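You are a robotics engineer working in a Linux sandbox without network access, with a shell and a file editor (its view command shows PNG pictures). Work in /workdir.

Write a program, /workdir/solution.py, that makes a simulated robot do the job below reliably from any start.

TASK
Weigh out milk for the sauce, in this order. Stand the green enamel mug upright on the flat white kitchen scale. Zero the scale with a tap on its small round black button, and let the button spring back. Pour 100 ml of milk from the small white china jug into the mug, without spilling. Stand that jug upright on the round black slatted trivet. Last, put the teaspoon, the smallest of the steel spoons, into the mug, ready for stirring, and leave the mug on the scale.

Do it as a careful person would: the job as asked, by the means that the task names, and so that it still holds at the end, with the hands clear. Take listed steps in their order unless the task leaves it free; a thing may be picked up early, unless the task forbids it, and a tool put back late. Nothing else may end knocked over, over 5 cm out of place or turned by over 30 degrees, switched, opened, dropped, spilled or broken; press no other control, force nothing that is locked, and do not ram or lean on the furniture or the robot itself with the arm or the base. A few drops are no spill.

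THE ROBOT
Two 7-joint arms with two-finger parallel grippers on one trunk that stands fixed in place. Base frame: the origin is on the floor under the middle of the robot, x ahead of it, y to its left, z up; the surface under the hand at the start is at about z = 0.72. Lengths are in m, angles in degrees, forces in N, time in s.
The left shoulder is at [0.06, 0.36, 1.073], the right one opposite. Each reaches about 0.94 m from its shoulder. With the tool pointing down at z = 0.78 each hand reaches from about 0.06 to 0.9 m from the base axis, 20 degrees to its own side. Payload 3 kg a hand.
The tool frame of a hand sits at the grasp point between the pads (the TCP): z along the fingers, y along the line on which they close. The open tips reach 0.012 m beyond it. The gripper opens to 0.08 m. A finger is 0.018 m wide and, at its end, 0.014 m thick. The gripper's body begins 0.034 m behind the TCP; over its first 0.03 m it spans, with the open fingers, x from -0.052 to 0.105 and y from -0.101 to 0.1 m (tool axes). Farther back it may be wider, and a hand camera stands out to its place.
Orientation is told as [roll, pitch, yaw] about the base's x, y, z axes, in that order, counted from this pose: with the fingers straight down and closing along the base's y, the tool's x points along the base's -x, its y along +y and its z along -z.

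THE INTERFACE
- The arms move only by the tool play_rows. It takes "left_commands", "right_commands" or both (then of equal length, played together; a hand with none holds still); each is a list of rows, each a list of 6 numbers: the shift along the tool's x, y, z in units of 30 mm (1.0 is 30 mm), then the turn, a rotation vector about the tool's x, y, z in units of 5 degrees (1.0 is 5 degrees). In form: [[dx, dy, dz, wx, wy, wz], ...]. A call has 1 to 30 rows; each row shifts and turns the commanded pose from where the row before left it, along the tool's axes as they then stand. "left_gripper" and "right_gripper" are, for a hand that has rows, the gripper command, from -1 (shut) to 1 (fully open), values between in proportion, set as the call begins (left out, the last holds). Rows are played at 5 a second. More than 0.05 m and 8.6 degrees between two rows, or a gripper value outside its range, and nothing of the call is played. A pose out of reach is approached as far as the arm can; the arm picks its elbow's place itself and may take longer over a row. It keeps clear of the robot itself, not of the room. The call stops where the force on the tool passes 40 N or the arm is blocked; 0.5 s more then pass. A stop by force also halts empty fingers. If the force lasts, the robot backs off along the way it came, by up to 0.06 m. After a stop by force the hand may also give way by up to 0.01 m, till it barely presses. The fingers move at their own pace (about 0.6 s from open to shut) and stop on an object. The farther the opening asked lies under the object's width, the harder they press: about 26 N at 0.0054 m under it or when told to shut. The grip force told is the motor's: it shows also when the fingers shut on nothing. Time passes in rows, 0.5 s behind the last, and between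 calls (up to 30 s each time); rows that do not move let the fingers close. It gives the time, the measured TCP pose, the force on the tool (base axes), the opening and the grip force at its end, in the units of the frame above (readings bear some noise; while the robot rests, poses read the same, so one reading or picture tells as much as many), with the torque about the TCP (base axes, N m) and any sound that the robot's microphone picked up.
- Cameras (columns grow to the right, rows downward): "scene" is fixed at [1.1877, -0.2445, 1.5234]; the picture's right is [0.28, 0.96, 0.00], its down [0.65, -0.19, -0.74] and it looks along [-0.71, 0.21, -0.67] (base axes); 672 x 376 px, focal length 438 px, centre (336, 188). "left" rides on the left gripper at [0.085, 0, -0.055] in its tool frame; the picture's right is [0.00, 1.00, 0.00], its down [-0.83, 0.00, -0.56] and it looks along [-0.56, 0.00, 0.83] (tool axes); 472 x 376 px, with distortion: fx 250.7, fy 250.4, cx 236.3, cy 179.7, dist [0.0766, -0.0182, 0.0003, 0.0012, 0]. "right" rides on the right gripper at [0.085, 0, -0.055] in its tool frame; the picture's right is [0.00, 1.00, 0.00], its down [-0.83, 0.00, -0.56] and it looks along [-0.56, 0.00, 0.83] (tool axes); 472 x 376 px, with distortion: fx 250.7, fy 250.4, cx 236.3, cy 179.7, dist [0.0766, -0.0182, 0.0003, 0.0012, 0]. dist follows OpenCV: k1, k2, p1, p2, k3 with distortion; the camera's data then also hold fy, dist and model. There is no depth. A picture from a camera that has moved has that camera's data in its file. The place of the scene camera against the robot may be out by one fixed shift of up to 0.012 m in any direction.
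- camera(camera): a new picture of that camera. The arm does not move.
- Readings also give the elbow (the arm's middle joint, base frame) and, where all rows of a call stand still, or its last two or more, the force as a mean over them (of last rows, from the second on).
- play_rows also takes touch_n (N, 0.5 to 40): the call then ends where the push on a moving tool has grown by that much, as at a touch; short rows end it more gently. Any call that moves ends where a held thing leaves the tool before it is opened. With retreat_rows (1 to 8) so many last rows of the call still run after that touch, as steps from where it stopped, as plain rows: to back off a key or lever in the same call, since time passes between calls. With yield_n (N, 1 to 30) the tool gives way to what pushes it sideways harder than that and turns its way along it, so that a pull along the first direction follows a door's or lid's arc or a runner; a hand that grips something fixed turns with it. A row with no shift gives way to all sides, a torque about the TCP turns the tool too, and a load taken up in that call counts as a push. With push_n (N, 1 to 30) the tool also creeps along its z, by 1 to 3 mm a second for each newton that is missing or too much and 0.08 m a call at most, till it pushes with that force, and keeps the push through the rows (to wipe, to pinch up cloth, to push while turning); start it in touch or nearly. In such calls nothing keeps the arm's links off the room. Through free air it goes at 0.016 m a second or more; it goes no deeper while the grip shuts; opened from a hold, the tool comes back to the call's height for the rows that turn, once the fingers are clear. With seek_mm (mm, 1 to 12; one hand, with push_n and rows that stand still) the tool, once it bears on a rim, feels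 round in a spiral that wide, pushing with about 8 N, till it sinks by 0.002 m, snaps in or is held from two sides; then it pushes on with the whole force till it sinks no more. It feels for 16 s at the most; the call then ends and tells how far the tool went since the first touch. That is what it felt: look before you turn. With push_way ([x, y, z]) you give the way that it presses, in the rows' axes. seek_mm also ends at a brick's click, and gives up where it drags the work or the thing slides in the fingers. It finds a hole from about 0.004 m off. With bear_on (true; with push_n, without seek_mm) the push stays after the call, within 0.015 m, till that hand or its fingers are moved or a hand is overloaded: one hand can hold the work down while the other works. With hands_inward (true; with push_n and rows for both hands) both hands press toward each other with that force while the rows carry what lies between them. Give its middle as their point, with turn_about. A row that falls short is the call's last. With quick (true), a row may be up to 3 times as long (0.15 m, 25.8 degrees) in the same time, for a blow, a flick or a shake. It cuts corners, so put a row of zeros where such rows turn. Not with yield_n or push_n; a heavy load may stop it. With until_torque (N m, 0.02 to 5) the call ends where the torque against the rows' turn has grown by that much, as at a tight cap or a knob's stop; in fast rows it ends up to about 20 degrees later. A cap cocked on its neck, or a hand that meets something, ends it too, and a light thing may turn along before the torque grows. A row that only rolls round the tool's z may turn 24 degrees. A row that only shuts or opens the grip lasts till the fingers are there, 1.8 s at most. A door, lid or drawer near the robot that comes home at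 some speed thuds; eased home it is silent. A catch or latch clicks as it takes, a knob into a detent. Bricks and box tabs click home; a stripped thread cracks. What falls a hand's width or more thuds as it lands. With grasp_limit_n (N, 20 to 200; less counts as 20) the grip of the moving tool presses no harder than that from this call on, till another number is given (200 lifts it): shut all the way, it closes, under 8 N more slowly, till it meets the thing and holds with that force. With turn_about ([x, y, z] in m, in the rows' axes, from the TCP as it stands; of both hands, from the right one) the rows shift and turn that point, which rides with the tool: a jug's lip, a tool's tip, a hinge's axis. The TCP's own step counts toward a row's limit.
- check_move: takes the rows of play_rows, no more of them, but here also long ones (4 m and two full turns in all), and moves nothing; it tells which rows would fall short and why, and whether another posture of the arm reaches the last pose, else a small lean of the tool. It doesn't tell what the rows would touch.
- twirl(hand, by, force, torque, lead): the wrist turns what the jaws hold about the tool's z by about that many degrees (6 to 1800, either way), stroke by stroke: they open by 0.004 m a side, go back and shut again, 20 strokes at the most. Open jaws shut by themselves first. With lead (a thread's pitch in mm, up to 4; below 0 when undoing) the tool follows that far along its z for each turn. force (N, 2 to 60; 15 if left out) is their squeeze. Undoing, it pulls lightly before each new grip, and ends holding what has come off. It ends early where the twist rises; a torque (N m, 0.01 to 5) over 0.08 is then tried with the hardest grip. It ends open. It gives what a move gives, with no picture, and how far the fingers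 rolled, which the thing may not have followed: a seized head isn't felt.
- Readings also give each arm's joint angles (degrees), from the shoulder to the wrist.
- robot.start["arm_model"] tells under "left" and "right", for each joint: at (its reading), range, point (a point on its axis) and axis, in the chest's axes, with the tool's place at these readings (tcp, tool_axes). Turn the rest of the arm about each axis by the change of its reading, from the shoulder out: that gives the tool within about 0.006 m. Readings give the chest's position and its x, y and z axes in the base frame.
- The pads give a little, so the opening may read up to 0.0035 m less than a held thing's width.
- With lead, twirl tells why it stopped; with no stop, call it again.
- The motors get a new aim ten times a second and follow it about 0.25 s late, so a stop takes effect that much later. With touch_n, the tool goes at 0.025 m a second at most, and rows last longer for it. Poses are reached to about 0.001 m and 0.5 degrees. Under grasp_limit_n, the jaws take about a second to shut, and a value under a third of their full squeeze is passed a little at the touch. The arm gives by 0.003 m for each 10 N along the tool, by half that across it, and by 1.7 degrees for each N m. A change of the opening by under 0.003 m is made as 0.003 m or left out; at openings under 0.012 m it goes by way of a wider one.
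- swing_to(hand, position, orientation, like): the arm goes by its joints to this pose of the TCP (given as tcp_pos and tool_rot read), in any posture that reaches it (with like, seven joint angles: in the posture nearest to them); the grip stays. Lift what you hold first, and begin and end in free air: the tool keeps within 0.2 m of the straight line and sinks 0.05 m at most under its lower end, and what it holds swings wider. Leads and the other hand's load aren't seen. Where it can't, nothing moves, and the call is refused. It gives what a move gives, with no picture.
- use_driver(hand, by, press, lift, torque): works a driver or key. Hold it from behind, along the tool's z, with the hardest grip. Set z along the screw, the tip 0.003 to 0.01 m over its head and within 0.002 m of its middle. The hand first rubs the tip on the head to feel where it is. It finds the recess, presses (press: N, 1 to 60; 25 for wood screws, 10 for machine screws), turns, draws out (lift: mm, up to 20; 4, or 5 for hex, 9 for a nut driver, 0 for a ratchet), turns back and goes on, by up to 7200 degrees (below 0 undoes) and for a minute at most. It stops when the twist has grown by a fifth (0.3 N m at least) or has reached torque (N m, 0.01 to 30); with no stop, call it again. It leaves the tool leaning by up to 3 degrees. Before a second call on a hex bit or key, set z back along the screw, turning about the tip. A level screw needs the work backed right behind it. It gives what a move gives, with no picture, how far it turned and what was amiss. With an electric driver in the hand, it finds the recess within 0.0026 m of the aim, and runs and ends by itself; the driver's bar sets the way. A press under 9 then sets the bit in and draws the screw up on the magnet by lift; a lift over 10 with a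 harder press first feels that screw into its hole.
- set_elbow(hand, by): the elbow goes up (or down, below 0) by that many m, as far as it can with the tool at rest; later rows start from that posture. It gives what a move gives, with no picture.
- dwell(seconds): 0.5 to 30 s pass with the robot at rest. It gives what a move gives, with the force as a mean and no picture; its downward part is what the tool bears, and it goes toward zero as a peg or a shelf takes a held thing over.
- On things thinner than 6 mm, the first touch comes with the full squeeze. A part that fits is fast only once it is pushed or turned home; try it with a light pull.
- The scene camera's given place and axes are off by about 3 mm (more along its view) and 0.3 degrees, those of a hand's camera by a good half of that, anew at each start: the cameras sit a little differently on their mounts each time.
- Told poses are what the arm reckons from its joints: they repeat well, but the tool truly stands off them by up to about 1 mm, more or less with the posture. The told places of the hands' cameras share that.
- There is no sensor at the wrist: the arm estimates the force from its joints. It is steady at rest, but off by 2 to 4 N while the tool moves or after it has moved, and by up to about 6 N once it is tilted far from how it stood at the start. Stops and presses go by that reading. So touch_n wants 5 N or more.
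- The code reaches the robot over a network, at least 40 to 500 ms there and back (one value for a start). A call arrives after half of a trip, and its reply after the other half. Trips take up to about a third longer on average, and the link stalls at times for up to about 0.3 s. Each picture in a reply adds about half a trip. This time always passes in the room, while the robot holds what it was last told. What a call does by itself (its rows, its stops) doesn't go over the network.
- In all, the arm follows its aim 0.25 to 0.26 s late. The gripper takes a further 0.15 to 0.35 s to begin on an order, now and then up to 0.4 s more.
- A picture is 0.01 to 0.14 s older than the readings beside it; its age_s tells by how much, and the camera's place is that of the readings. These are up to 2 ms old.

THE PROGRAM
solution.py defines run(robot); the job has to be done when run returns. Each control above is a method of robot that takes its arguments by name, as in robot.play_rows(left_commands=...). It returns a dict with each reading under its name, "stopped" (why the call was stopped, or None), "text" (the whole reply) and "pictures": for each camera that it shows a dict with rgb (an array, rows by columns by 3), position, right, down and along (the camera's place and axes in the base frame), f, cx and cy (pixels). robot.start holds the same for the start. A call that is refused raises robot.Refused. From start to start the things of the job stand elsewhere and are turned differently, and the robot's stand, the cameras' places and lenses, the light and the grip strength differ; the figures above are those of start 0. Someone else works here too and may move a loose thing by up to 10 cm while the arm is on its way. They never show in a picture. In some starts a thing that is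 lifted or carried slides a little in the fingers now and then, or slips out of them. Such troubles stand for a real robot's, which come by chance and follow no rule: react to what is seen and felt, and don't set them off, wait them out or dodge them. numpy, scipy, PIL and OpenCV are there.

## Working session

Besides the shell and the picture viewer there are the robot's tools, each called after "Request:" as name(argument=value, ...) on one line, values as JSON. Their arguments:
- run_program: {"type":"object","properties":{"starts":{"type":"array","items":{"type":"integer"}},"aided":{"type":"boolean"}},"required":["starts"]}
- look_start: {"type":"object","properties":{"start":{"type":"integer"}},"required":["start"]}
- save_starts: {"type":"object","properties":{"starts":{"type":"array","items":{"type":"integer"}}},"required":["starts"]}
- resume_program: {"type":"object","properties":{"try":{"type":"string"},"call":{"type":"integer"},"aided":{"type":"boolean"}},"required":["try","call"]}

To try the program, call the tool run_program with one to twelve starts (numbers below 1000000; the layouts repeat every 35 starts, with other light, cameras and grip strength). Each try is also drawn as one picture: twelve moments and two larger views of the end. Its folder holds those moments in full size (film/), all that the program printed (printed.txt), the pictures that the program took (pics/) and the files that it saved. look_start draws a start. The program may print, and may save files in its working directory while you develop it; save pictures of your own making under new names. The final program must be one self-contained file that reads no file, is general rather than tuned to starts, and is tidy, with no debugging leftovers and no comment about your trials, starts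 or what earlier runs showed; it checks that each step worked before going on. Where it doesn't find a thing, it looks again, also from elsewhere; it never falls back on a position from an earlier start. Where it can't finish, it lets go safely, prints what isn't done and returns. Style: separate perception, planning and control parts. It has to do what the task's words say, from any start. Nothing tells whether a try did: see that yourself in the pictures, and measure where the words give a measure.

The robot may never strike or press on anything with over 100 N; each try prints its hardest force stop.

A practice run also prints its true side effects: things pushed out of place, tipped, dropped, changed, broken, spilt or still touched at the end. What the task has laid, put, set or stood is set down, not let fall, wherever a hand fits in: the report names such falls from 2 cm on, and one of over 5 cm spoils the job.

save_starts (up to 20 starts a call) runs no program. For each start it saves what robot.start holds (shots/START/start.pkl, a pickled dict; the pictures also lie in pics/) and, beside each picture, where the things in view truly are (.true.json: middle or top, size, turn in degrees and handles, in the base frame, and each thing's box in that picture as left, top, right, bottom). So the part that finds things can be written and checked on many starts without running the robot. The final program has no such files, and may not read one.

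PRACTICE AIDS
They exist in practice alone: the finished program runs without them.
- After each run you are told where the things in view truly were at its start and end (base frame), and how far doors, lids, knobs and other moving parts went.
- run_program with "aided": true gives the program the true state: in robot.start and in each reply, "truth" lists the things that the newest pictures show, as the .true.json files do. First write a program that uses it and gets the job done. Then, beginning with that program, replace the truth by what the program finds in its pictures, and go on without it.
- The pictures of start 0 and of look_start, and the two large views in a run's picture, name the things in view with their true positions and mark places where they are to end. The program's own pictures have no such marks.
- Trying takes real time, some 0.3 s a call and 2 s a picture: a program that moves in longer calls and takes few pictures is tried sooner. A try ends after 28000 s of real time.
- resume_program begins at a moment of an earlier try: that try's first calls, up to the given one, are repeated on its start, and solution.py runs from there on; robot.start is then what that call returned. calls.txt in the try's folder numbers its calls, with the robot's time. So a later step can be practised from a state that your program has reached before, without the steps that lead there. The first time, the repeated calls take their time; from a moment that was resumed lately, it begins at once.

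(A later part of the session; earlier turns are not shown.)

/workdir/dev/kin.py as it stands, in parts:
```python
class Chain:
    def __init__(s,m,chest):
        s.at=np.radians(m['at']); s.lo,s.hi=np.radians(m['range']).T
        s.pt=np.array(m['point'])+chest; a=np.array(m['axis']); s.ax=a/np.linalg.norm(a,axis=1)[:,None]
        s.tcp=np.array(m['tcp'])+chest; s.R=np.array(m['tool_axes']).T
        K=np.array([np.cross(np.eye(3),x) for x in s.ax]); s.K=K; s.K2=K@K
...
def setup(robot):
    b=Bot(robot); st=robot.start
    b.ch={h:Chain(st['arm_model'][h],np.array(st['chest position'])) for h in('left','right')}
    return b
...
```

View /workdir/view/a.png

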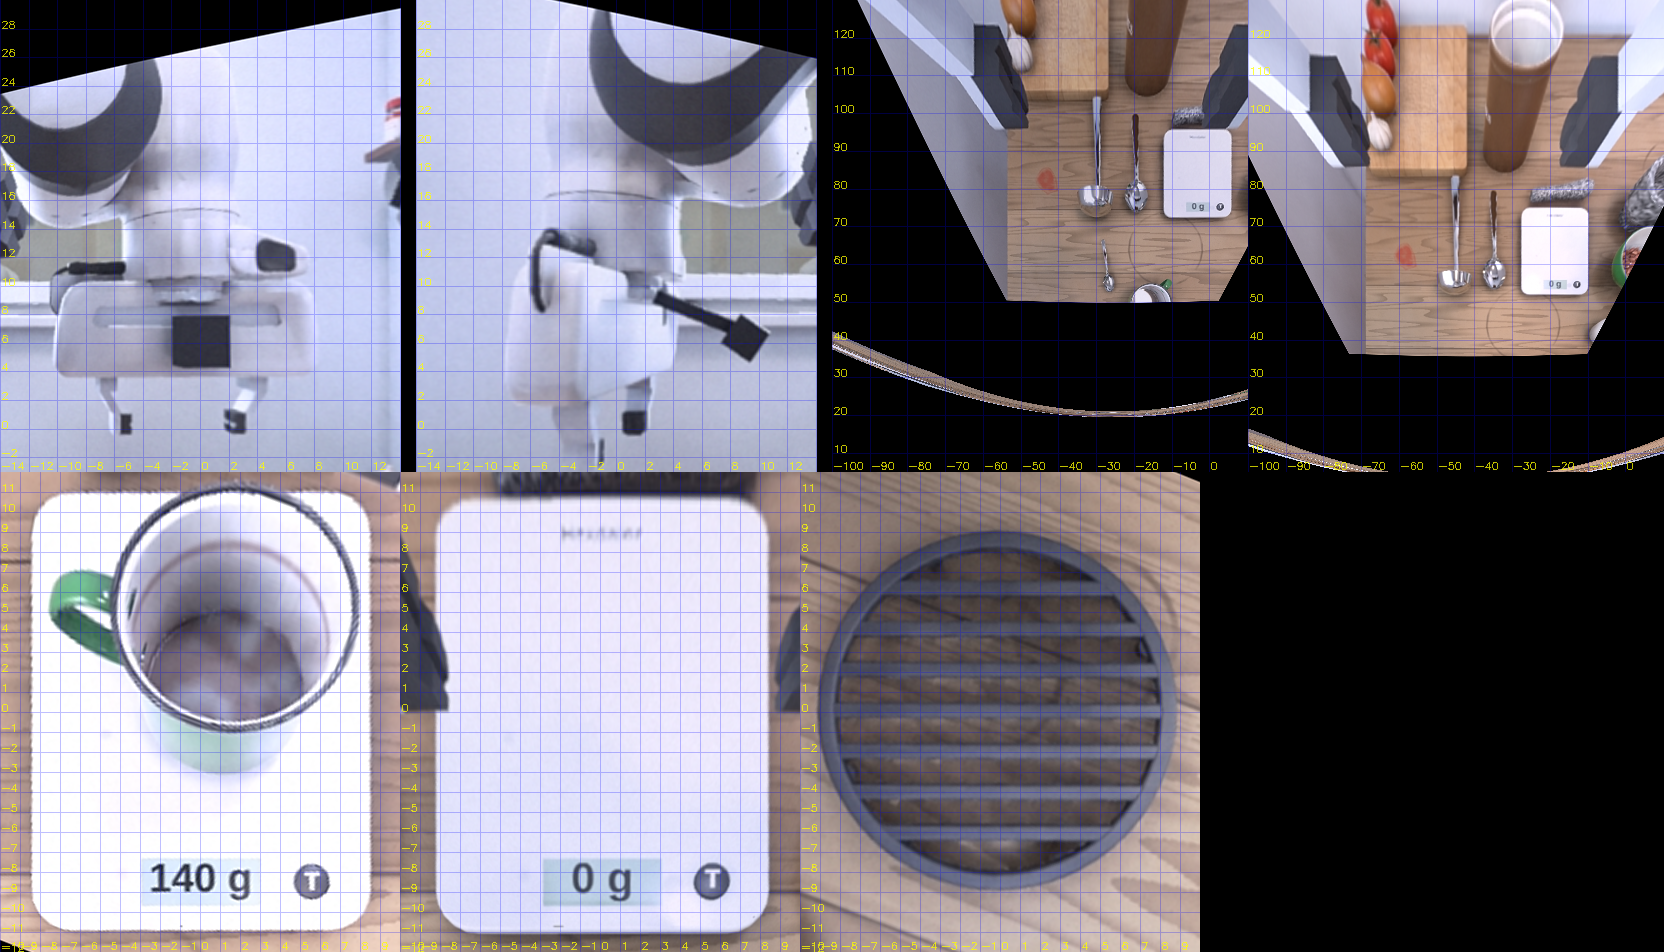

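```bash
mkdir -p /workdir/src; cd /workdir; cat > src/a_head.py <<'E'
"""Weigh out milk: mug onto the scale, tare, pour 100 ml, jug onto the trivet, teaspoon into the mug.

A pose is [x, y, z, roll, pitch, yaw] in the base frame, in metres and degrees. A thing's frame
sits in the middle of its foot with z up; x points to the mug's handle, the jug's spout, the
spoon's bowl and away from the scale's display. The hand's frame sits at the TCP with z toward
the wrist and the camera on its -x side.
"""
from collections import namedtuple
from itertools import product

import cv2
import numpy as np
from scipy import ndimage
from scipy.spatial.transform import Rotation

# ======================================================================================
# Dimensions and geometry
# ======================================================================================

SIDES = ("left", "right")
TABLE = 0.72
MILK_GRAMS = 103  # 100 ml at 1.03 g/ml

MUG_WALL, MUG_RIM, MUG_HEIGHT, MUG_FLOOR = 0.040, 0.043, 0.080, 0.003
MUG_HANDLE = [(0.040, 0.066), (0.052, 0.070), (0.064, 0.067), (0.072, 0.057), (0.073, 0.047),
              (0.067, 0.035), (0.054, 0.026), (0.040, 0.023)]
JUG_PROFILE = [(0.028, 0.0), (0.0335, 0.016), (0.0375, 0.035), (0.0355, 0.052), (0.031, 0.070),
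               (0.0295, 0.080), (0.030, 0.090), (0.031, 0.100)]
JUG_HANDLE = [(-0.030, 0.083), (-0.044, 0.087), (-0.058, 0.083), (-0.068, 0.074), (-0.071, 0.063),
              (-0.066, 0.048), (-0.053, 0.034), (-0.037, 0.029)]
JUG_LIP = np.array([0.040, 0.0, 0.100])
# Along the spoon: x, half width, height.
SPOON_PROFILE = np.array([
    (-0.070, 0.0030, 0.001), (-0.066, 0.0045, 0.001), (-0.045, 0.0040, 0.003), (-0.010, 0.0028, 0.009),
    (0.015, 0.0022, 0.013), (0.023, 0.0030, 0.012), (0.028, 0.0085, 0.012), (0.036, 0.0128, 0.012),
    (0.046, 0.0143, 0.012), (0.056, 0.0128, 0.012), (0.064, 0.0090, 0.012), (0.070, 0.0020, 0.012)])
SCALE_HALF, SCALE_CORNER, SCALE_HEIGHT = (0.110, 0.085), 0.018, 0.018
SCALE_PAN = np.array([0.018, 0.0, SCALE_HEIGHT])
SCALE_BUTTON = np.array([-0.086, -0.055, SCALE_HEIGHT + 0.003])
SCALE_DISPLAY = np.array([-0.086, 0.0, SCALE_HEIGHT])
DISPLAY_HALF = (0.012, 0.030)
TRIVET_RADIUS, TRIVET_HEIGHT = 0.090, 0.018

TOOL_AXES = np.diag([-1.0, 1.0, -1.0])  # the robot's tool axes in the hand's frame
CAMERA_PLACE = np.array([-0.085, 0.0, 0.055])
CAMERA_SLANT = 34.2
FINGER_REACH = 0.012
FULL_OPENING = 0.08
UP = np.array([0.0, 0.0, 1.0])


class Unfinished(Exception):
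    """A step cannot be completed."""


def make_pose(position, roll=0.0, pitch=0.0, yaw=0.0):
    return np.array([*position, roll, pitch, yaw], float)


def axes(pose):
    """Rotation matrices of one pose or of an array of poses."""
    angles = np.radians(np.asarray(pose)[..., 3:])
    (cr, cp, cy), (sr, sp, sy) = np.moveaxis(np.cos(angles), -1, 0), np.moveaxis(np.sin(angles), -1, 0)
    cells = [cy * cp, cy * sp * sr - sy * cr, cy * sp * cr + sy * sr,
             sy * cp, sy * sp * sr + cy * cr, sy * sp * cr - cy * sr,
             -sp, cp * sr, cp * cr]
    return np.stack(cells, -1).reshape(angles.shape[:-1] + (3, 3))


def pose_from(position, matrix):
    angles = [np.arctan2(matrix[2, 1], matrix[2, 2]), -np.arcsin(np.clip(matrix[2, 0], -1, 1)),
              np.arctan2(matrix[1, 0], matrix[0, 0])]
    return np.r_[position, np.degrees(angles)]


def to_world(pose, points):
    return np.asarray(points) @ axes(pose).T + pose[:3]


def compose(outer, inner):
    return pose_from(to_world(outer, inner[:3]), axes(outer) @ axes(inner))


def invert(pose):
    back = axes(pose).T
    return pose_from(-back @ pose[:3], back)


def raised(pose, by):
    return pose + [0, 0, by, 0, 0, 0]


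def at_height(pose, z):
    return raised(pose, z - pose[2])


def wrap(angle):
    return (angle + 180.0) % 360.0 - 180.0


def heading(angle):
    angle = np.radians(angle)
    return np.stack([np.cos(angle), np.sin(angle), np.zeros_like(angle)], -1)


def bearing(vector):
    return np.degrees(np.arctan2(vector[1], vector[0]))


def flat_distance(a, b):
    return np.hypot(a[0] - b[0], a[1] - b[1])


def angle_between(a, b):
    """Angle between the orientations of two poses."""
    return np.degrees(np.arccos(np.clip((np.trace(axes(a).T @ axes(b)) - 1) / 2, -1, 1)))


def tilt_of(pose):
    return np.degrees(np.arccos(np.clip(axes(pose)[2, 2], -1, 1)))


def unwrapped(poses):
    """The poses as an array in which each angle follows the one before it the short way."""
    path = np.array(poses, float)
    path[1:, 3:] = path[0, 3:] + np.cumsum(wrap(np.diff(path[:, 3:], axis=0)), axis=0)
    return path


def ring(radius, z, count=36):
    return radius * heading(np.arange(count) * 360.0 / count) + z * UP


def box_points(xs, ys, zs, spacing=0.008):
    """Points that cover the sides and the underside of a box."""
    ticks = [np.linspace(a, b, int(np.ceil(abs(b - a) / spacing)) + 1) for a, b in (xs, ys, zs)]
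    points = np.array(list(product(*ticks)))
    return points[np.isin(points[:, 0], xs) | np.isin(points[:, 1], ys) | (points[:, 2] == zs[0])]


def finger_points(opening):
    inner = opening / 2
    one = np.vstack([box_points((-0.009, 0.009), (inner, inner + 0.014), (-FINGER_REACH, 0.012)),
                     box_points((-0.011, 0.011), (inner + 0.002, inner + 0.026), (0.016, 0.035))])
    return np.vstack([one, one * [1, -1, 1]])


def jug_ring(radius, z, count=36):
    """A level section of the jug's outside, drawn out to the spout near the top."""
    angles = wrap(np.arange(count) * 360.0 / count)
    spout = (JUG_LIP[0] - JUG_PROFILE[-1][0]) * np.clip((z - 0.078) / 0.022, 0, 1)
    return (radius + spout * np.exp(-(np.abs(angles) / 24.0) ** 1.6))[:, None] * heading(angles) + z * UP


def handle_points(curve, half_width):
    return np.array([(x, y, z) for x, z in curve for y in (-half_width, half_width)])


HAND_BODY = np.vstack([box_points((-0.031, 0.031), (-0.103, 0.103), (0.035, 0.105), 0.012),
                       box_points((0.031, 0.052), (-0.021, 0.021), (0.043, 0.081)),
                       box_points((-0.106, -0.068), (-0.016, 0.016), (0.036, 0.082), 0.012),
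                       box_points((-0.068, -0.031), (-0.006, 0.006), (0.062, 0.095), 0.012),
                       ring(0.05, 0.14, 12), ring(0.055, 0.2, 12)])
# The solid parts of each thing that is carried, as points in its own frame.
SOLIDS = {
    "mug": np.vstack([ring(MUG_WALL, 0), ring(MUG_RIM, MUG_HEIGHT), handle_points(MUG_HANDLE, 0.008)]),
    "jug": np.vstack([jug_ring(np.interp(z, *np.array(JUG_PROFILE).T[::-1]), z, 24)
                      for z in np.linspace(0, 0.1, 15)] + [handle_points(JUG_HANDLE, 0.008)]),
    "spoon": np.vstack([SPOON_PROFILE * [1, side, 1] for side in (-1, 1)] + [[0.046, 0, 0]]),
}

E
cat > src/c_plan.py <<'E'

# ======================================================================================
# Planning
# ======================================================================================

TRAVEL_HEIGHT = 1.0  # free moves of an empty hand begin and end this high
CLUTTER_TOP = TABLE + 0.105  # the arm's links stay above this
# Spheres (x, y, z, radius) that enclose a hand and its wrist.
HAND_SPHERES = np.array(
    [(0, y, z, 0.036) for y in (-0.085, -0.043, 0, 0.043, 0.085) for z in (0.055, 0.092)]
    + [(0.035, 0, 0.062, 0.032), (-0.087, 0, 0.06, 0.028), (-0.05, 0, 0.08, 0.016),
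       (0, 0.048, 0.008, 0.024), (0, -0.048, 0.008, 0.024), (0, 0, 0.14, 0.06), (0, 0, 0.215, 0.056)])
LINK_RADII = np.array([0.06, 0.055, 0.055, 0.08, 0.065, 0.065, 0.08, 0.07])
ARM_RADII = np.r_[HAND_SPHERES[:, 3], LINK_RADII]

Option = namedtuple("Option", "cost path choice")  # a path of hand poses and what it stands for
Plan = namedtuple("Plan", "cost side path joints choice")
Grip = namedtuple("Grip", "cost hand opening")  # the hand's pose in the thing's frame
Goal = namedtuple("Goal", "cost poses choice")  # the thing's poses from its arrival on


class Arm:
    """Kinematics of one arm, for many postures (rows of joint angles in radians) at once."""

    def __init__(self, model, chest, chest_axes):
        self.rest = np.radians(model["at"])
        self.low, self.high = np.radians(model["range"]).T
        self.points = np.array(model["point"]) @ chest_axes + chest
        self.spins = np.array(model["axis"]) @ chest_axes
        self.spins /= np.linalg.norm(self.spins, axis=1, keepdims=True)
        self.tcp = np.array(model["tcp"]) @ chest_axes + chest
        self.hand_axes = (np.array(model["tool_axes"]) @ chest_axes).T @ TOOL_AXES
        self.cross = np.array([np.cross(np.eye(3), spin) for spin in self.spins])
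        self.shoulder = self.points[1]
        self.outward = np.sign(self.shoulder[1])

    def frames(self, joints):
        """TCP, hand axes, and each joint's point and axis."""
        turn, shift = np.tile(np.eye(3), (len(joints), 1, 1)), np.zeros((len(joints), 3))
        points, spins = np.empty((2, len(joints), 7, 3))
        for i, cross in enumerate(self.cross):
            points[:, i], spins[:, i] = turn @ self.points[i] + shift, turn @ self.spins[i]
            angle = (joints[:, i] - self.rest[i])[:, None, None]
            turn = turn @ (np.eye(3) + np.sin(angle) * cross + (1 - np.cos(angle)) * (cross @ cross))
            shift = points[:, i] - turn @ self.points[i]
        return turn @ self.tcp + shift, turn @ self.hand_axes, points, spins

    def solve(self, joints, poses, rounds, damping):
        """Move each posture toward its pose by the least joint motion; also give the error left."""
        target = axes(poses)
        for _ in range(rounds):
            tcp, hand, points, spins = self.frames(joints)
            twist = Rotation.from_matrix(target @ hand.transpose(0, 2, 1)).as_rotvec()
            error = np.hstack([poses[:, :3] - tcp, 0.3 * twist])
            jacobian = np.concatenate([np.cross(spins, tcp[:, None] - points), 0.3 * spins], 2)
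            gram = jacobian.transpose(0, 2, 1) @ jacobian + damping ** 2 * np.eye(6)
            step = (jacobian @ np.linalg.solve(gram, error[..., None]))[..., 0]
            step *= 0.4 / np.maximum(np.abs(step).max(1, keepdims=True), 0.4)
            joints = np.clip(joints + step, self.low, self.high)
        return joints, np.abs(error).max(1)

    def postures(self, poses):
        """Distinct postures that reach the poses, and the index of the pose that each reaches."""
        seeds = np.radians([(-swivel * 0.8, 20, swivel, 110, forearm, 40, wrist) for swivel, forearm, wrist
                            in product((0, -35, 35, -75, 75), (0, -110, 110), (-140, -45, 50))])
        owner = np.repeat(np.arange(len(poses)), len(seeds))
        joints = np.tile(seeds, (len(poses), 1))
        joints[:, 0] += self.spins[0, 2] * np.radians(bearing((poses[owner, :3] - self.shoulder).T))
        joints, error = self.solve(joints, poses[owner], 20, 0.02)
        joints, owner = joints[error < 1e-3], owner[error < 1e-3]
        keep = np.unique(np.c_[owner, np.round(joints[:, ::2] / 0.5)], axis=0, return_index=True)[1]
        return joints[keep], owner[keep]

    def spheres(self, joints):
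        """Centres of the spheres that enclose hand and arm, in the order of ARM_RADII."""
        tcp, hand, points, spins = self.frames(joints)
        elbow, wrist, across = points[:, 3], points[:, 4], 0.07 * spins[:, 5]
        links = [wrist, wrist + across, wrist - across]
        links += [wrist + share * (elbow - wrist) for share in (0.25, 0.5, 0.75, 1)]
        links.append((elbow + self.shoulder) / 2)
        return np.hstack([tcp[:, None] + HAND_SPHERES[:, :3] @ hand.transpose(0, 2, 1), np.stack(links, 1)])

    def stretch(self, poses):
        """Least distance from the shoulder to the wrist with the hand at these poses."""
        up = axes(poses)[..., 2]
        gap = self.shoulder - poses[..., :3] - 0.207 * up
        along = (gap * up).sum(-1)
        return np.hypot(along, np.linalg.norm(gap - along[..., None] * up, axis=-1) - 0.088)

    def strain(self, joints, others):
        """Cost of postures: joint limits, a straight elbow, and nearness to room and other arm."""
        def excess(value, free, span):
            return np.maximum(0, (value - free) / span) ** 2

        centres = self.spheres(joints)
        links, elbow = centres[:, -len(LINK_RADII):], centres[:, -2]
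        slack = np.degrees(np.minimum(joints - self.low, self.high - joints).min(1))
        gap = (np.linalg.norm(centres[:, 4::2, None] - others, axis=3)
               - ARM_RADII[4::2, None] - ARM_RADII).min((1, 2))
        side = elbow[:, 1] * self.outward
        return (excess(-slack, -18, 5) + excess(-np.degrees(joints[:, 3]), -55, 8)
                + excess(-(links[..., 2] - LINK_RADII).min(1), -CLUTTER_TOP - 0.02, 0.007)
                + excess(-gap, -0.04, 0.012) + excess(side, 0.52, 0.035)
                + excess(-side - np.maximum(elbow[:, 0], 0), -0.26, 0.03)
                + 0.3 * excess(np.abs(side - abs(self.shoulder[1])), 0, 0.2)
                + excess(-elbow[:, 2], -self.shoulder[2] - 0.06, 0.04))


def leg_steps(paths, step=0.05, turn=12.0):
    change = np.abs(np.diff(paths, axis=-2))
    steps = np.maximum(np.linalg.norm(change[..., :3], axis=-1) / step, change[..., 3:].max(-1) / turn)
    return np.maximum(1, np.ceil(steps.reshape(-1, steps.shape[-1]).max(0))).astype(int)


class Planner:
    """Chooses grips, paths and postures for the two arms."""

    MAX_STRETCH = 0.7155
    MAX_STRAIN = 9.0

    def __init__(self, start):
        chest, chest_axes = np.array(start["chest position"]), np.array(start["chest axes"])
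        self.arms = {side: Arm(start["arm_model"][side], chest, chest_axes) for side in SIDES}
        self.parks = {side: self.rank(side, [Option(0, np.array([self.park_pose(side)] * 2), None)],
                                      np.full((len(ARM_RADII), 3), 9.0))[0] for side in SIDES}

    def park_pose(self, side):
        outward = self.arms[side].outward
        return make_pose((0.36, 0.47 * outward, 1.13), yaw=10 * outward)

    def parked_other(self, side):
        other = other_side(side)
        return self.arms[other].spheres(self.parks[other].joints[:1])[0]

    def rank(self, side, options, others=None, joints=None, limit=40):
        """The options that the arm can follow, best first, each with its postures on the way.

        With joints the paths go on from that posture; otherwise the first posture is chosen too.
        """
        arm = self.arms[side]
        others = self.parked_other(side) if others is None else others
        if not options:
            return []
        paths = np.array([option.path for option in options])
        stretch = arm.stretch(paths).max(1)
        costs = np.array([option.cost for option in options])
        order = np.argsort(costs + 150 * np.maximum(0, stretch - 0.70))
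        order = order[stretch[order] < self.MAX_STRETCH]
        for first in range(0, min(len(order), 4 * limit), limit):
            batch = order[first:first + limit]
            if joints is None:
                start, owner = arm.postures(paths[batch, 0])
            else:
                start, owner = np.tile(joints, (len(batch), 1)), np.arange(len(batch))
            owner, strain, tracks = self._follow(arm, start, batch[owner], paths, others, joints is None)
            plans = {}
            for i in np.argsort(costs[owner] + strain):
                option = options[owner[i]]
                plans.setdefault(owner[i], Plan(option.cost + strain[i], side, option.path, tracks[i], option.choice))
            if plans:
                return list(plans.values())
        return []

    def _follow(self, arm, joints, owner, paths, others, free_start):
        """Track the paths as the robot does and keep the postures that get through."""
        if not len(owner):
            return owner, np.zeros(0), None
        worst = arm.strain(joints, others)
        allowed = np.full(len(owner), self.MAX_STRAIN) if free_start else np.maximum(self.MAX_STRAIN, worst + 2)
        tracks = joints[:, None]
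        for leg, steps in enumerate(leg_steps(paths[np.unique(owner)])):
            for share in np.arange(1, steps + 1) / steps:
                poses = paths[owner, leg] * (1 - share) + paths[owner, leg + 1] * share
                joints, error = arm.solve(joints, poses, 3, 0.005)
                worst = np.maximum(worst, arm.strain(joints, others))
                keep = (error < 0.002) & (worst < allowed)
                joints, owner, worst, allowed, tracks = (a[keep] for a in (joints, owner, worst, allowed, tracks))
                if not len(owner):
                    return owner, worst, None
            tracks = np.hstack([tracks, joints[:, None]])
        return owner, worst, tracks

    def reaches(self, side, position):
        return self.arms[side].stretch(make_pose(position)) < 0.70

    def haul(self, side, kind, thing, grips, goals, relief):
        """Plans for taking a thing from where it lies to one of the goals."""
        options = []
        for grip in grips:
            grasp = compose(thing, grip.hand)
            approach = [at_height(grasp, TRAVEL_HEIGHT), grasp]
            for goal in goals(grip):
                for cost, path in carry_paths(kind, thing, grip.hand, goal, relief):
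                    options.append(Option(grip.cost + cost, unwrapped(approach + path), (grip, goal)))
        return self.rank(side, options)

    def deliver(self, side, kind, hand, hold, joints, goals, relief):
        """Plans for taking a thing that is in the hand to one of the goals."""
        thing = compose(hand, invert(hold))
        options = [Option(cost, unwrapped([hand] + path), goal)
                   for goal in goals for cost, path in carry_paths(kind, thing, hold, goal, relief)]
        return self.rank(side, options, joints=joints)

    def look(self, side, target, others=None, distance=0.26, turns=(0, -40, 40, -80, 80)):
        """Plans for a view of the target from above."""
        toward = bearing(target - self.arms[side].shoulder)
        options = []
        for turn, slant in product(turns, (10, 22, 34, 46)):
            pose = view_pose(target, toward + turn, slant, distance)
            pose = at_height(pose, max(pose[2], CLUTTER_TOP + 0.06))
            options.append(Option(abs(turn) / 80 + slant / 30, np.array([high_above(pose), pose]), None))
        return self.rank(side, options, others)

    def watch(self, pour, scale, mug):
        """Plans for the other hand to see the display, unhidden, all through a pour."""
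        side, pourer = other_side(pour.side), self.arms[pour.side]
        tracks = pourer.spheres(pour.joints[-len(POUR_TILTS) - 1:])
        blockers = np.vstack([tracks.reshape(-1, 3), to_world(mug, [(0, 0, 0.02), (0, 0, 0.06), (0.055, 0, 0.045)])])
        radii = np.r_[np.tile(ARM_RADII, len(tracks)), 0.047, 0.049, 0.027]
        display = to_world(scale, SCALE_DISPLAY)
        corners = to_world(scale, SCALE_DISPLAY + np.array(list(product((-1, 1), (-1, 1), (0,)))) * [*DISPLAY_HALF, 0])
        options = []
        for around, slant, distance in product(range(0, 360, 15), (20, 30, 40, 50, 58), (0.17, 0.21, 0.25, 0.30)):
            back = heading(around) * np.sin(np.radians(slant)) + UP * np.cos(np.radians(slant))
            rays = (display + distance * back - corners)[:, None]
            offsets = blockers - corners[:, None]
            nearest = np.clip((offsets * rays).sum(2) / (rays ** 2).sum(2), 0, 1)[..., None] * rays
            view_gap = (np.linalg.norm(offsets - nearest, axis=2) - radii).min()
            if view_gap < 0.004:
                continue
            for spin, aside in product(range(0, 360, 45), (0, 20)):
                pose = view_pose(display, around + 180, slant, distance, spin, aside)
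                centres = to_world(pose, HAND_SPHERES[:, :3])
                gap = (np.linalg.norm(centres[:, None] - blockers, axis=2) - radii - HAND_SPHERES[:, 3:]).min()
                if gap > 0.03 and (centres[:, 2] - HAND_SPHERES[:, 3]).min() > CLUTTER_TOP and tilt_of(pose) < 72:
                    away = pose + np.r_[0.07 * heading(bearing(pose[:3] - mug[:3])) + 0.07 * UP, 0, 0, 0]
                    cost = (12 * distance / np.cos(np.radians(slant)) + 40 * max(0, 0.06 - gap)
                            + 60 * max(0, 0.015 - view_gap) + tilt_of(pose) / 60)
                    options.append(Option(cost, np.array([high_above(away), away, pose]), None))
        arm = self.arms[side]
        return [plan for plan in self.rank(side, options, tracks[0])
                if (np.linalg.norm(arm.spheres(plan.joints[-1:])[0][:, None] - blockers, axis=2)
                    - radii - ARM_RADII[:, None]).min() > 0.02]

    def tap(self, side, scale, relief):
        """Plans for pressing the scale's button with the shut fingertips."""
        button = to_world(scale, SCALE_BUTTON)
        toward = bearing(button - self.arms[side].shoulder)
        options = []
        for yaw, pitch, roll in product(range(-180, 180, 10), (-14, 0, 14, 28), (-18, -11, 0, 11, 18)):
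            pose = make_pose((0, 0, 0), roll, pitch, yaw)
            tip = np.array([0.006 * np.sign(pitch), -0.008 * np.sign(roll), -FINGER_REACH])
            pose[:3] = button - axes(pose) @ tip
            gap = relief.gap(to_world(raised(pose, -0.003), HAND_BODY))
            cost = (abs(wrap(yaw - toward)) / 120 + abs(pitch) / 20 + abs(roll) / 20
                    + 150 * max(0, 0.012 - gap) + 400 * max(0, -gap))
            options.append(Option(cost, np.array([high_above(pose), pose]), None))
        return self.rank(side, options)


def other_side(side):
    return SIDES[1 - SIDES.index(side)]


def high_above(pose):
    return at_height(pose, max(pose[2], TRAVEL_HEIGHT))


def view_pose(target, yaw, slant, distance, spin=0, aside=0):
    """Hand pose whose camera sees the target along a line slanted from the vertical toward yaw.

    The camera is spun about that line, and tipped so that the target shows aside of the fingers.
    """
    line = axes(make_pose((0, 0, 0), pitch=-slant, yaw=yaw))
    hand = line @ axes(make_pose((0, 0, 0), pitch=CAMERA_SLANT - aside, yaw=spin))
    return pose_from(target + distance * line[:, 2] - hand @ CAMERA_PLACE, hand)


def carry_paths(kind, thing, hold, goal, relief):
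    """Hand paths that lift a thing over what is in the way to a goal, turning it either way round."""
    arrival = goal.poses[0]
    level = make_pose(thing[:3], yaw=thing[5])
    height = relief.highest(thing, arrival, 0.085) + (0.05 if kind == "spoon" else 0.02)
    over = make_pose((*arrival[:2], max(height, arrival[2])), yaw=arrival[5])
    lifted = at_height(level, max(height, thing[2] + 0.015))
    shortest = wrap(arrival[5] - thing[5])
    ending = [compose(pose, hold) for pose in goal.poses]
    for turn in (shortest, shortest - 360 * np.sign(shortest)):
        if abs(turn) < 335:
            way = [make_pose(lifted[:3] + share * (over[:3] - lifted[:3]), yaw=thing[5] + share * turn)
                   for share in (0, 0.5, 1)]
            yield goal.cost + abs(turn) / 150, [compose(pose, hold) for pose in way] + ending


def crowding(relief, hand, opening, fingers=True):
    """Cost of a hand pose for coming near the things around it."""
    points = np.vstack([HAND_BODY, finger_points(opening)]) if fingers else HAND_BODY
    gap = relief.gap(to_world(hand, points))
    return 100 * max(0, 0.008 - gap) + 400 * max(0, -gap)


def mug_grips(mug, relief):
    """Pinches of the mug's wall from above, away from the handle."""
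    grips = []
    for around, quarter, pitch in product(range(60, 301, 30), (-90, 90), (0, -20, 20)):
        hand = make_pose((MUG_WALL - 0.001) * heading(around) + (MUG_HEIGHT - 0.016) * UP, 0, pitch, around + quarter)
        cost = abs(pitch) / 15 + (quarter < 0) * 0.01 + crowding(relief, compose(mug, hand), 0.04)
        grips.append(Grip(cost, hand, 0.04))
    return grips


def jug_grips():
    """The neck from above, with the camera over the handle; the jug hangs under this grip."""
    return [Grip(0, make_pose((0, 0, 0.0865)), FULL_OPENING)]


def spoon_grips(spoon, relief, places, skews=(0,)):
    """Pinches of the spoon's handle at the given places, with the fingertips just off the table."""
    grips = []
    for x, lean, facing, roll, skew in product(places, (10, 20, 0), (0, 180), (0, -8, 8), skews):
        hand = make_pose((x, 0, 0), roll, -lean * np.cos(np.radians(facing)), facing + skew)
        tips = to_world(hand, finger_points(0.008))
        hand[0] -= FINGER_REACH * np.sin(np.radians(lean))
        hand[2] = 0.0008 - tips[:, 2].min()
        cost = abs(lean - 10) / 25 + abs(roll) / 5 + abs(skew) / 15 + 40 * abs(x - places[0])
        grips.append(Grip(cost + crowding(relief, compose(spoon, hand), 0.03, False), hand, 0.03))
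    return sorted(grips, key=lambda grip: grip.cost)


def standing_goals(position, yaws, cost=lambda yaw: 0):
    return [Goal(cost(yaw), [make_pose(position + 0.02 * UP, yaw=yaw), make_pose(position, yaw=yaw)], None)
            for yaw in yaws]


def mug_goals(scale):
    """On the pan, with the handle away from the button and from the side where the jug will be."""
    return standing_goals(to_world(scale, SCALE_PAN - [0.008, 0, 0]), scale[5] + np.array([105, 120, 135]),
                          lambda yaw: abs(yaw - scale[5] - 120) / 60)


POUR_TILTS = (22, 30, 38, 46, 56, 66, 76)


def pour_pose(mug, yaw, tilt, hold):
    """The jug's pose with its lip over the mug, as low as jug and hand can go without touching."""
    pose = make_pose((0, 0, 0), pitch=tilt, yaw=yaw)
    lip = mug[:3] - np.interp(tilt, (22, 40), (0.002, 0.017)) * heading(yaw)
    pose[:3] = lip - axes(pose) @ JUG_LIP
    points = to_world(pose, np.vstack([SOLIDS["jug"], to_world(hold, np.vstack([HAND_BODY, finger_points(0.06)]))]))
    outside = np.maximum(0, flat_distance(points.T, mug) - MUG_RIM - 0.005)
    return raised(pose, (mug[2] + MUG_HEIGHT + 0.011 - 2 * outside - points[:, 2]).max())


def pour_goals(mug, hold, shoulder):
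    """Pours in the direction of the shoulder, which keeps the wrist within reach."""
    home = bearing(shoulder - mug[:3])
    goals = []
    for aside in range(-60, 61, 12):
        yaw = home + aside
        if abs(wrap(yaw + 180 - mug[5])) > 45:
            inward = np.clip(flat_distance(mug, shoulder) - 0.77, 0, 0.1) * heading(home)
            ready = make_pose(mug[:3] + inward + (MUG_HEIGHT + 0.022) * UP, yaw=yaw)
            goals.append(Goal((aside / 40) ** 2, [ready] + [pour_pose(mug, yaw, t, hold) for t in POUR_TILTS], yaw))
    return goals


def spoon_goals(mug, hold):
    """Bowl down at the mug's bottom, handle slanting up over the opposite side of the rim."""
    goals = []
    hand = to_world(hold, np.vstack([HAND_BODY, finger_points(0.024)]))
    for slope in (56, 62, 68, 74):
        pose = make_pose((0, 0, 0), pitch=slope)
        points = to_world(pose, SOLIDS["spoon"])
        sunk = points[points[:, 2] < points[:, 2].min() + MUG_HEIGHT]
        room = np.sqrt((MUG_WALL - 0.007) ** 2 - sunk[:, 1] ** 2)
        pose[:3] = (room - sunk[:, 0]).min(), 0, MUG_FLOOR + 0.002 - points[:, 2].min()
        around = to_world(pose, hand)
        gap = np.hypot(np.hypot(around[:, 0], around[:, 1]) - MUG_WALL, np.maximum(0, around[:, 2] - MUG_HEIGHT)).min()
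        if gap > 0.009:
            inside = (slope - 56) / 12 + 100 * max(0, 0.015 - gap)
            for yaw in range(0, 360, 20):
                rest = compose(make_pose(mug[:3], yaw=yaw), pose)
                above = rest + np.r_[-0.022 * heading(yaw) + (MUG_HEIGHT + 0.012) * UP, 0, 0, 0]
                goals.append(Goal(inside, [above, rest], None))
    return goals

E
python3 - <<'E'
import numpy as np
# inner volume of the jug against tilt
prof=np.array([(0.028, 0.0), (0.0335, 0.016), (0.0375, 0.035), (0.0355, 0.052), (0.031, 0.070),(0.0295, 0.080), (0.030, 0.090), (0.031, 0.100)])
g=np.mgrid[-0.04:0.04:0.0008,-0.04:0.04:0.0008,0.005:0.1:0.0008].reshape(3,-1).T
g=g[np.hypot(g[:,0],g[:,1])<np.interp(g[:,2],prof[:,1],prof[:,0])-0.003]; v=0.8**3/1000
for lip in(0.028,0.037):
  print(lip,[(t,round(v*((g[:,2]-0.1)*np.cos(np.radians(t))-(g[:,0]-lip)*np.sin(np.radians(t))<0).sum())) for t in(0,20,25,30,35,40,44,49,55,61,66,70,75,80)])
print([(h,round(v*(g[:,2]<h).sum())) for h in(0.055,0.06,0.065,0.07,0.075,0.08,0.085)])
E
```

```text
0.028 [(0, 273), (20, 250), (25, 243), (30, 236), (35, 227), (40, 217), (44, 206), (49, 189), (55, 165), (61, 134), (66, 106), (70, 85), (75, 59), (80, 37)]
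0.037 [(0, 273), (20, 242), (25, 234), (30, 224), (35, 211), (40, 196), (44, 182), (49, 160), (55, 128), (61, 94), (66, 67), (70, 47), (75, 27), (80, 10)]
[(0.055, 162), (0.06, 177), (0.065, 190), (0.07, 205), (0.075, 216), (0.08, 227), (0.085, 238)]
```

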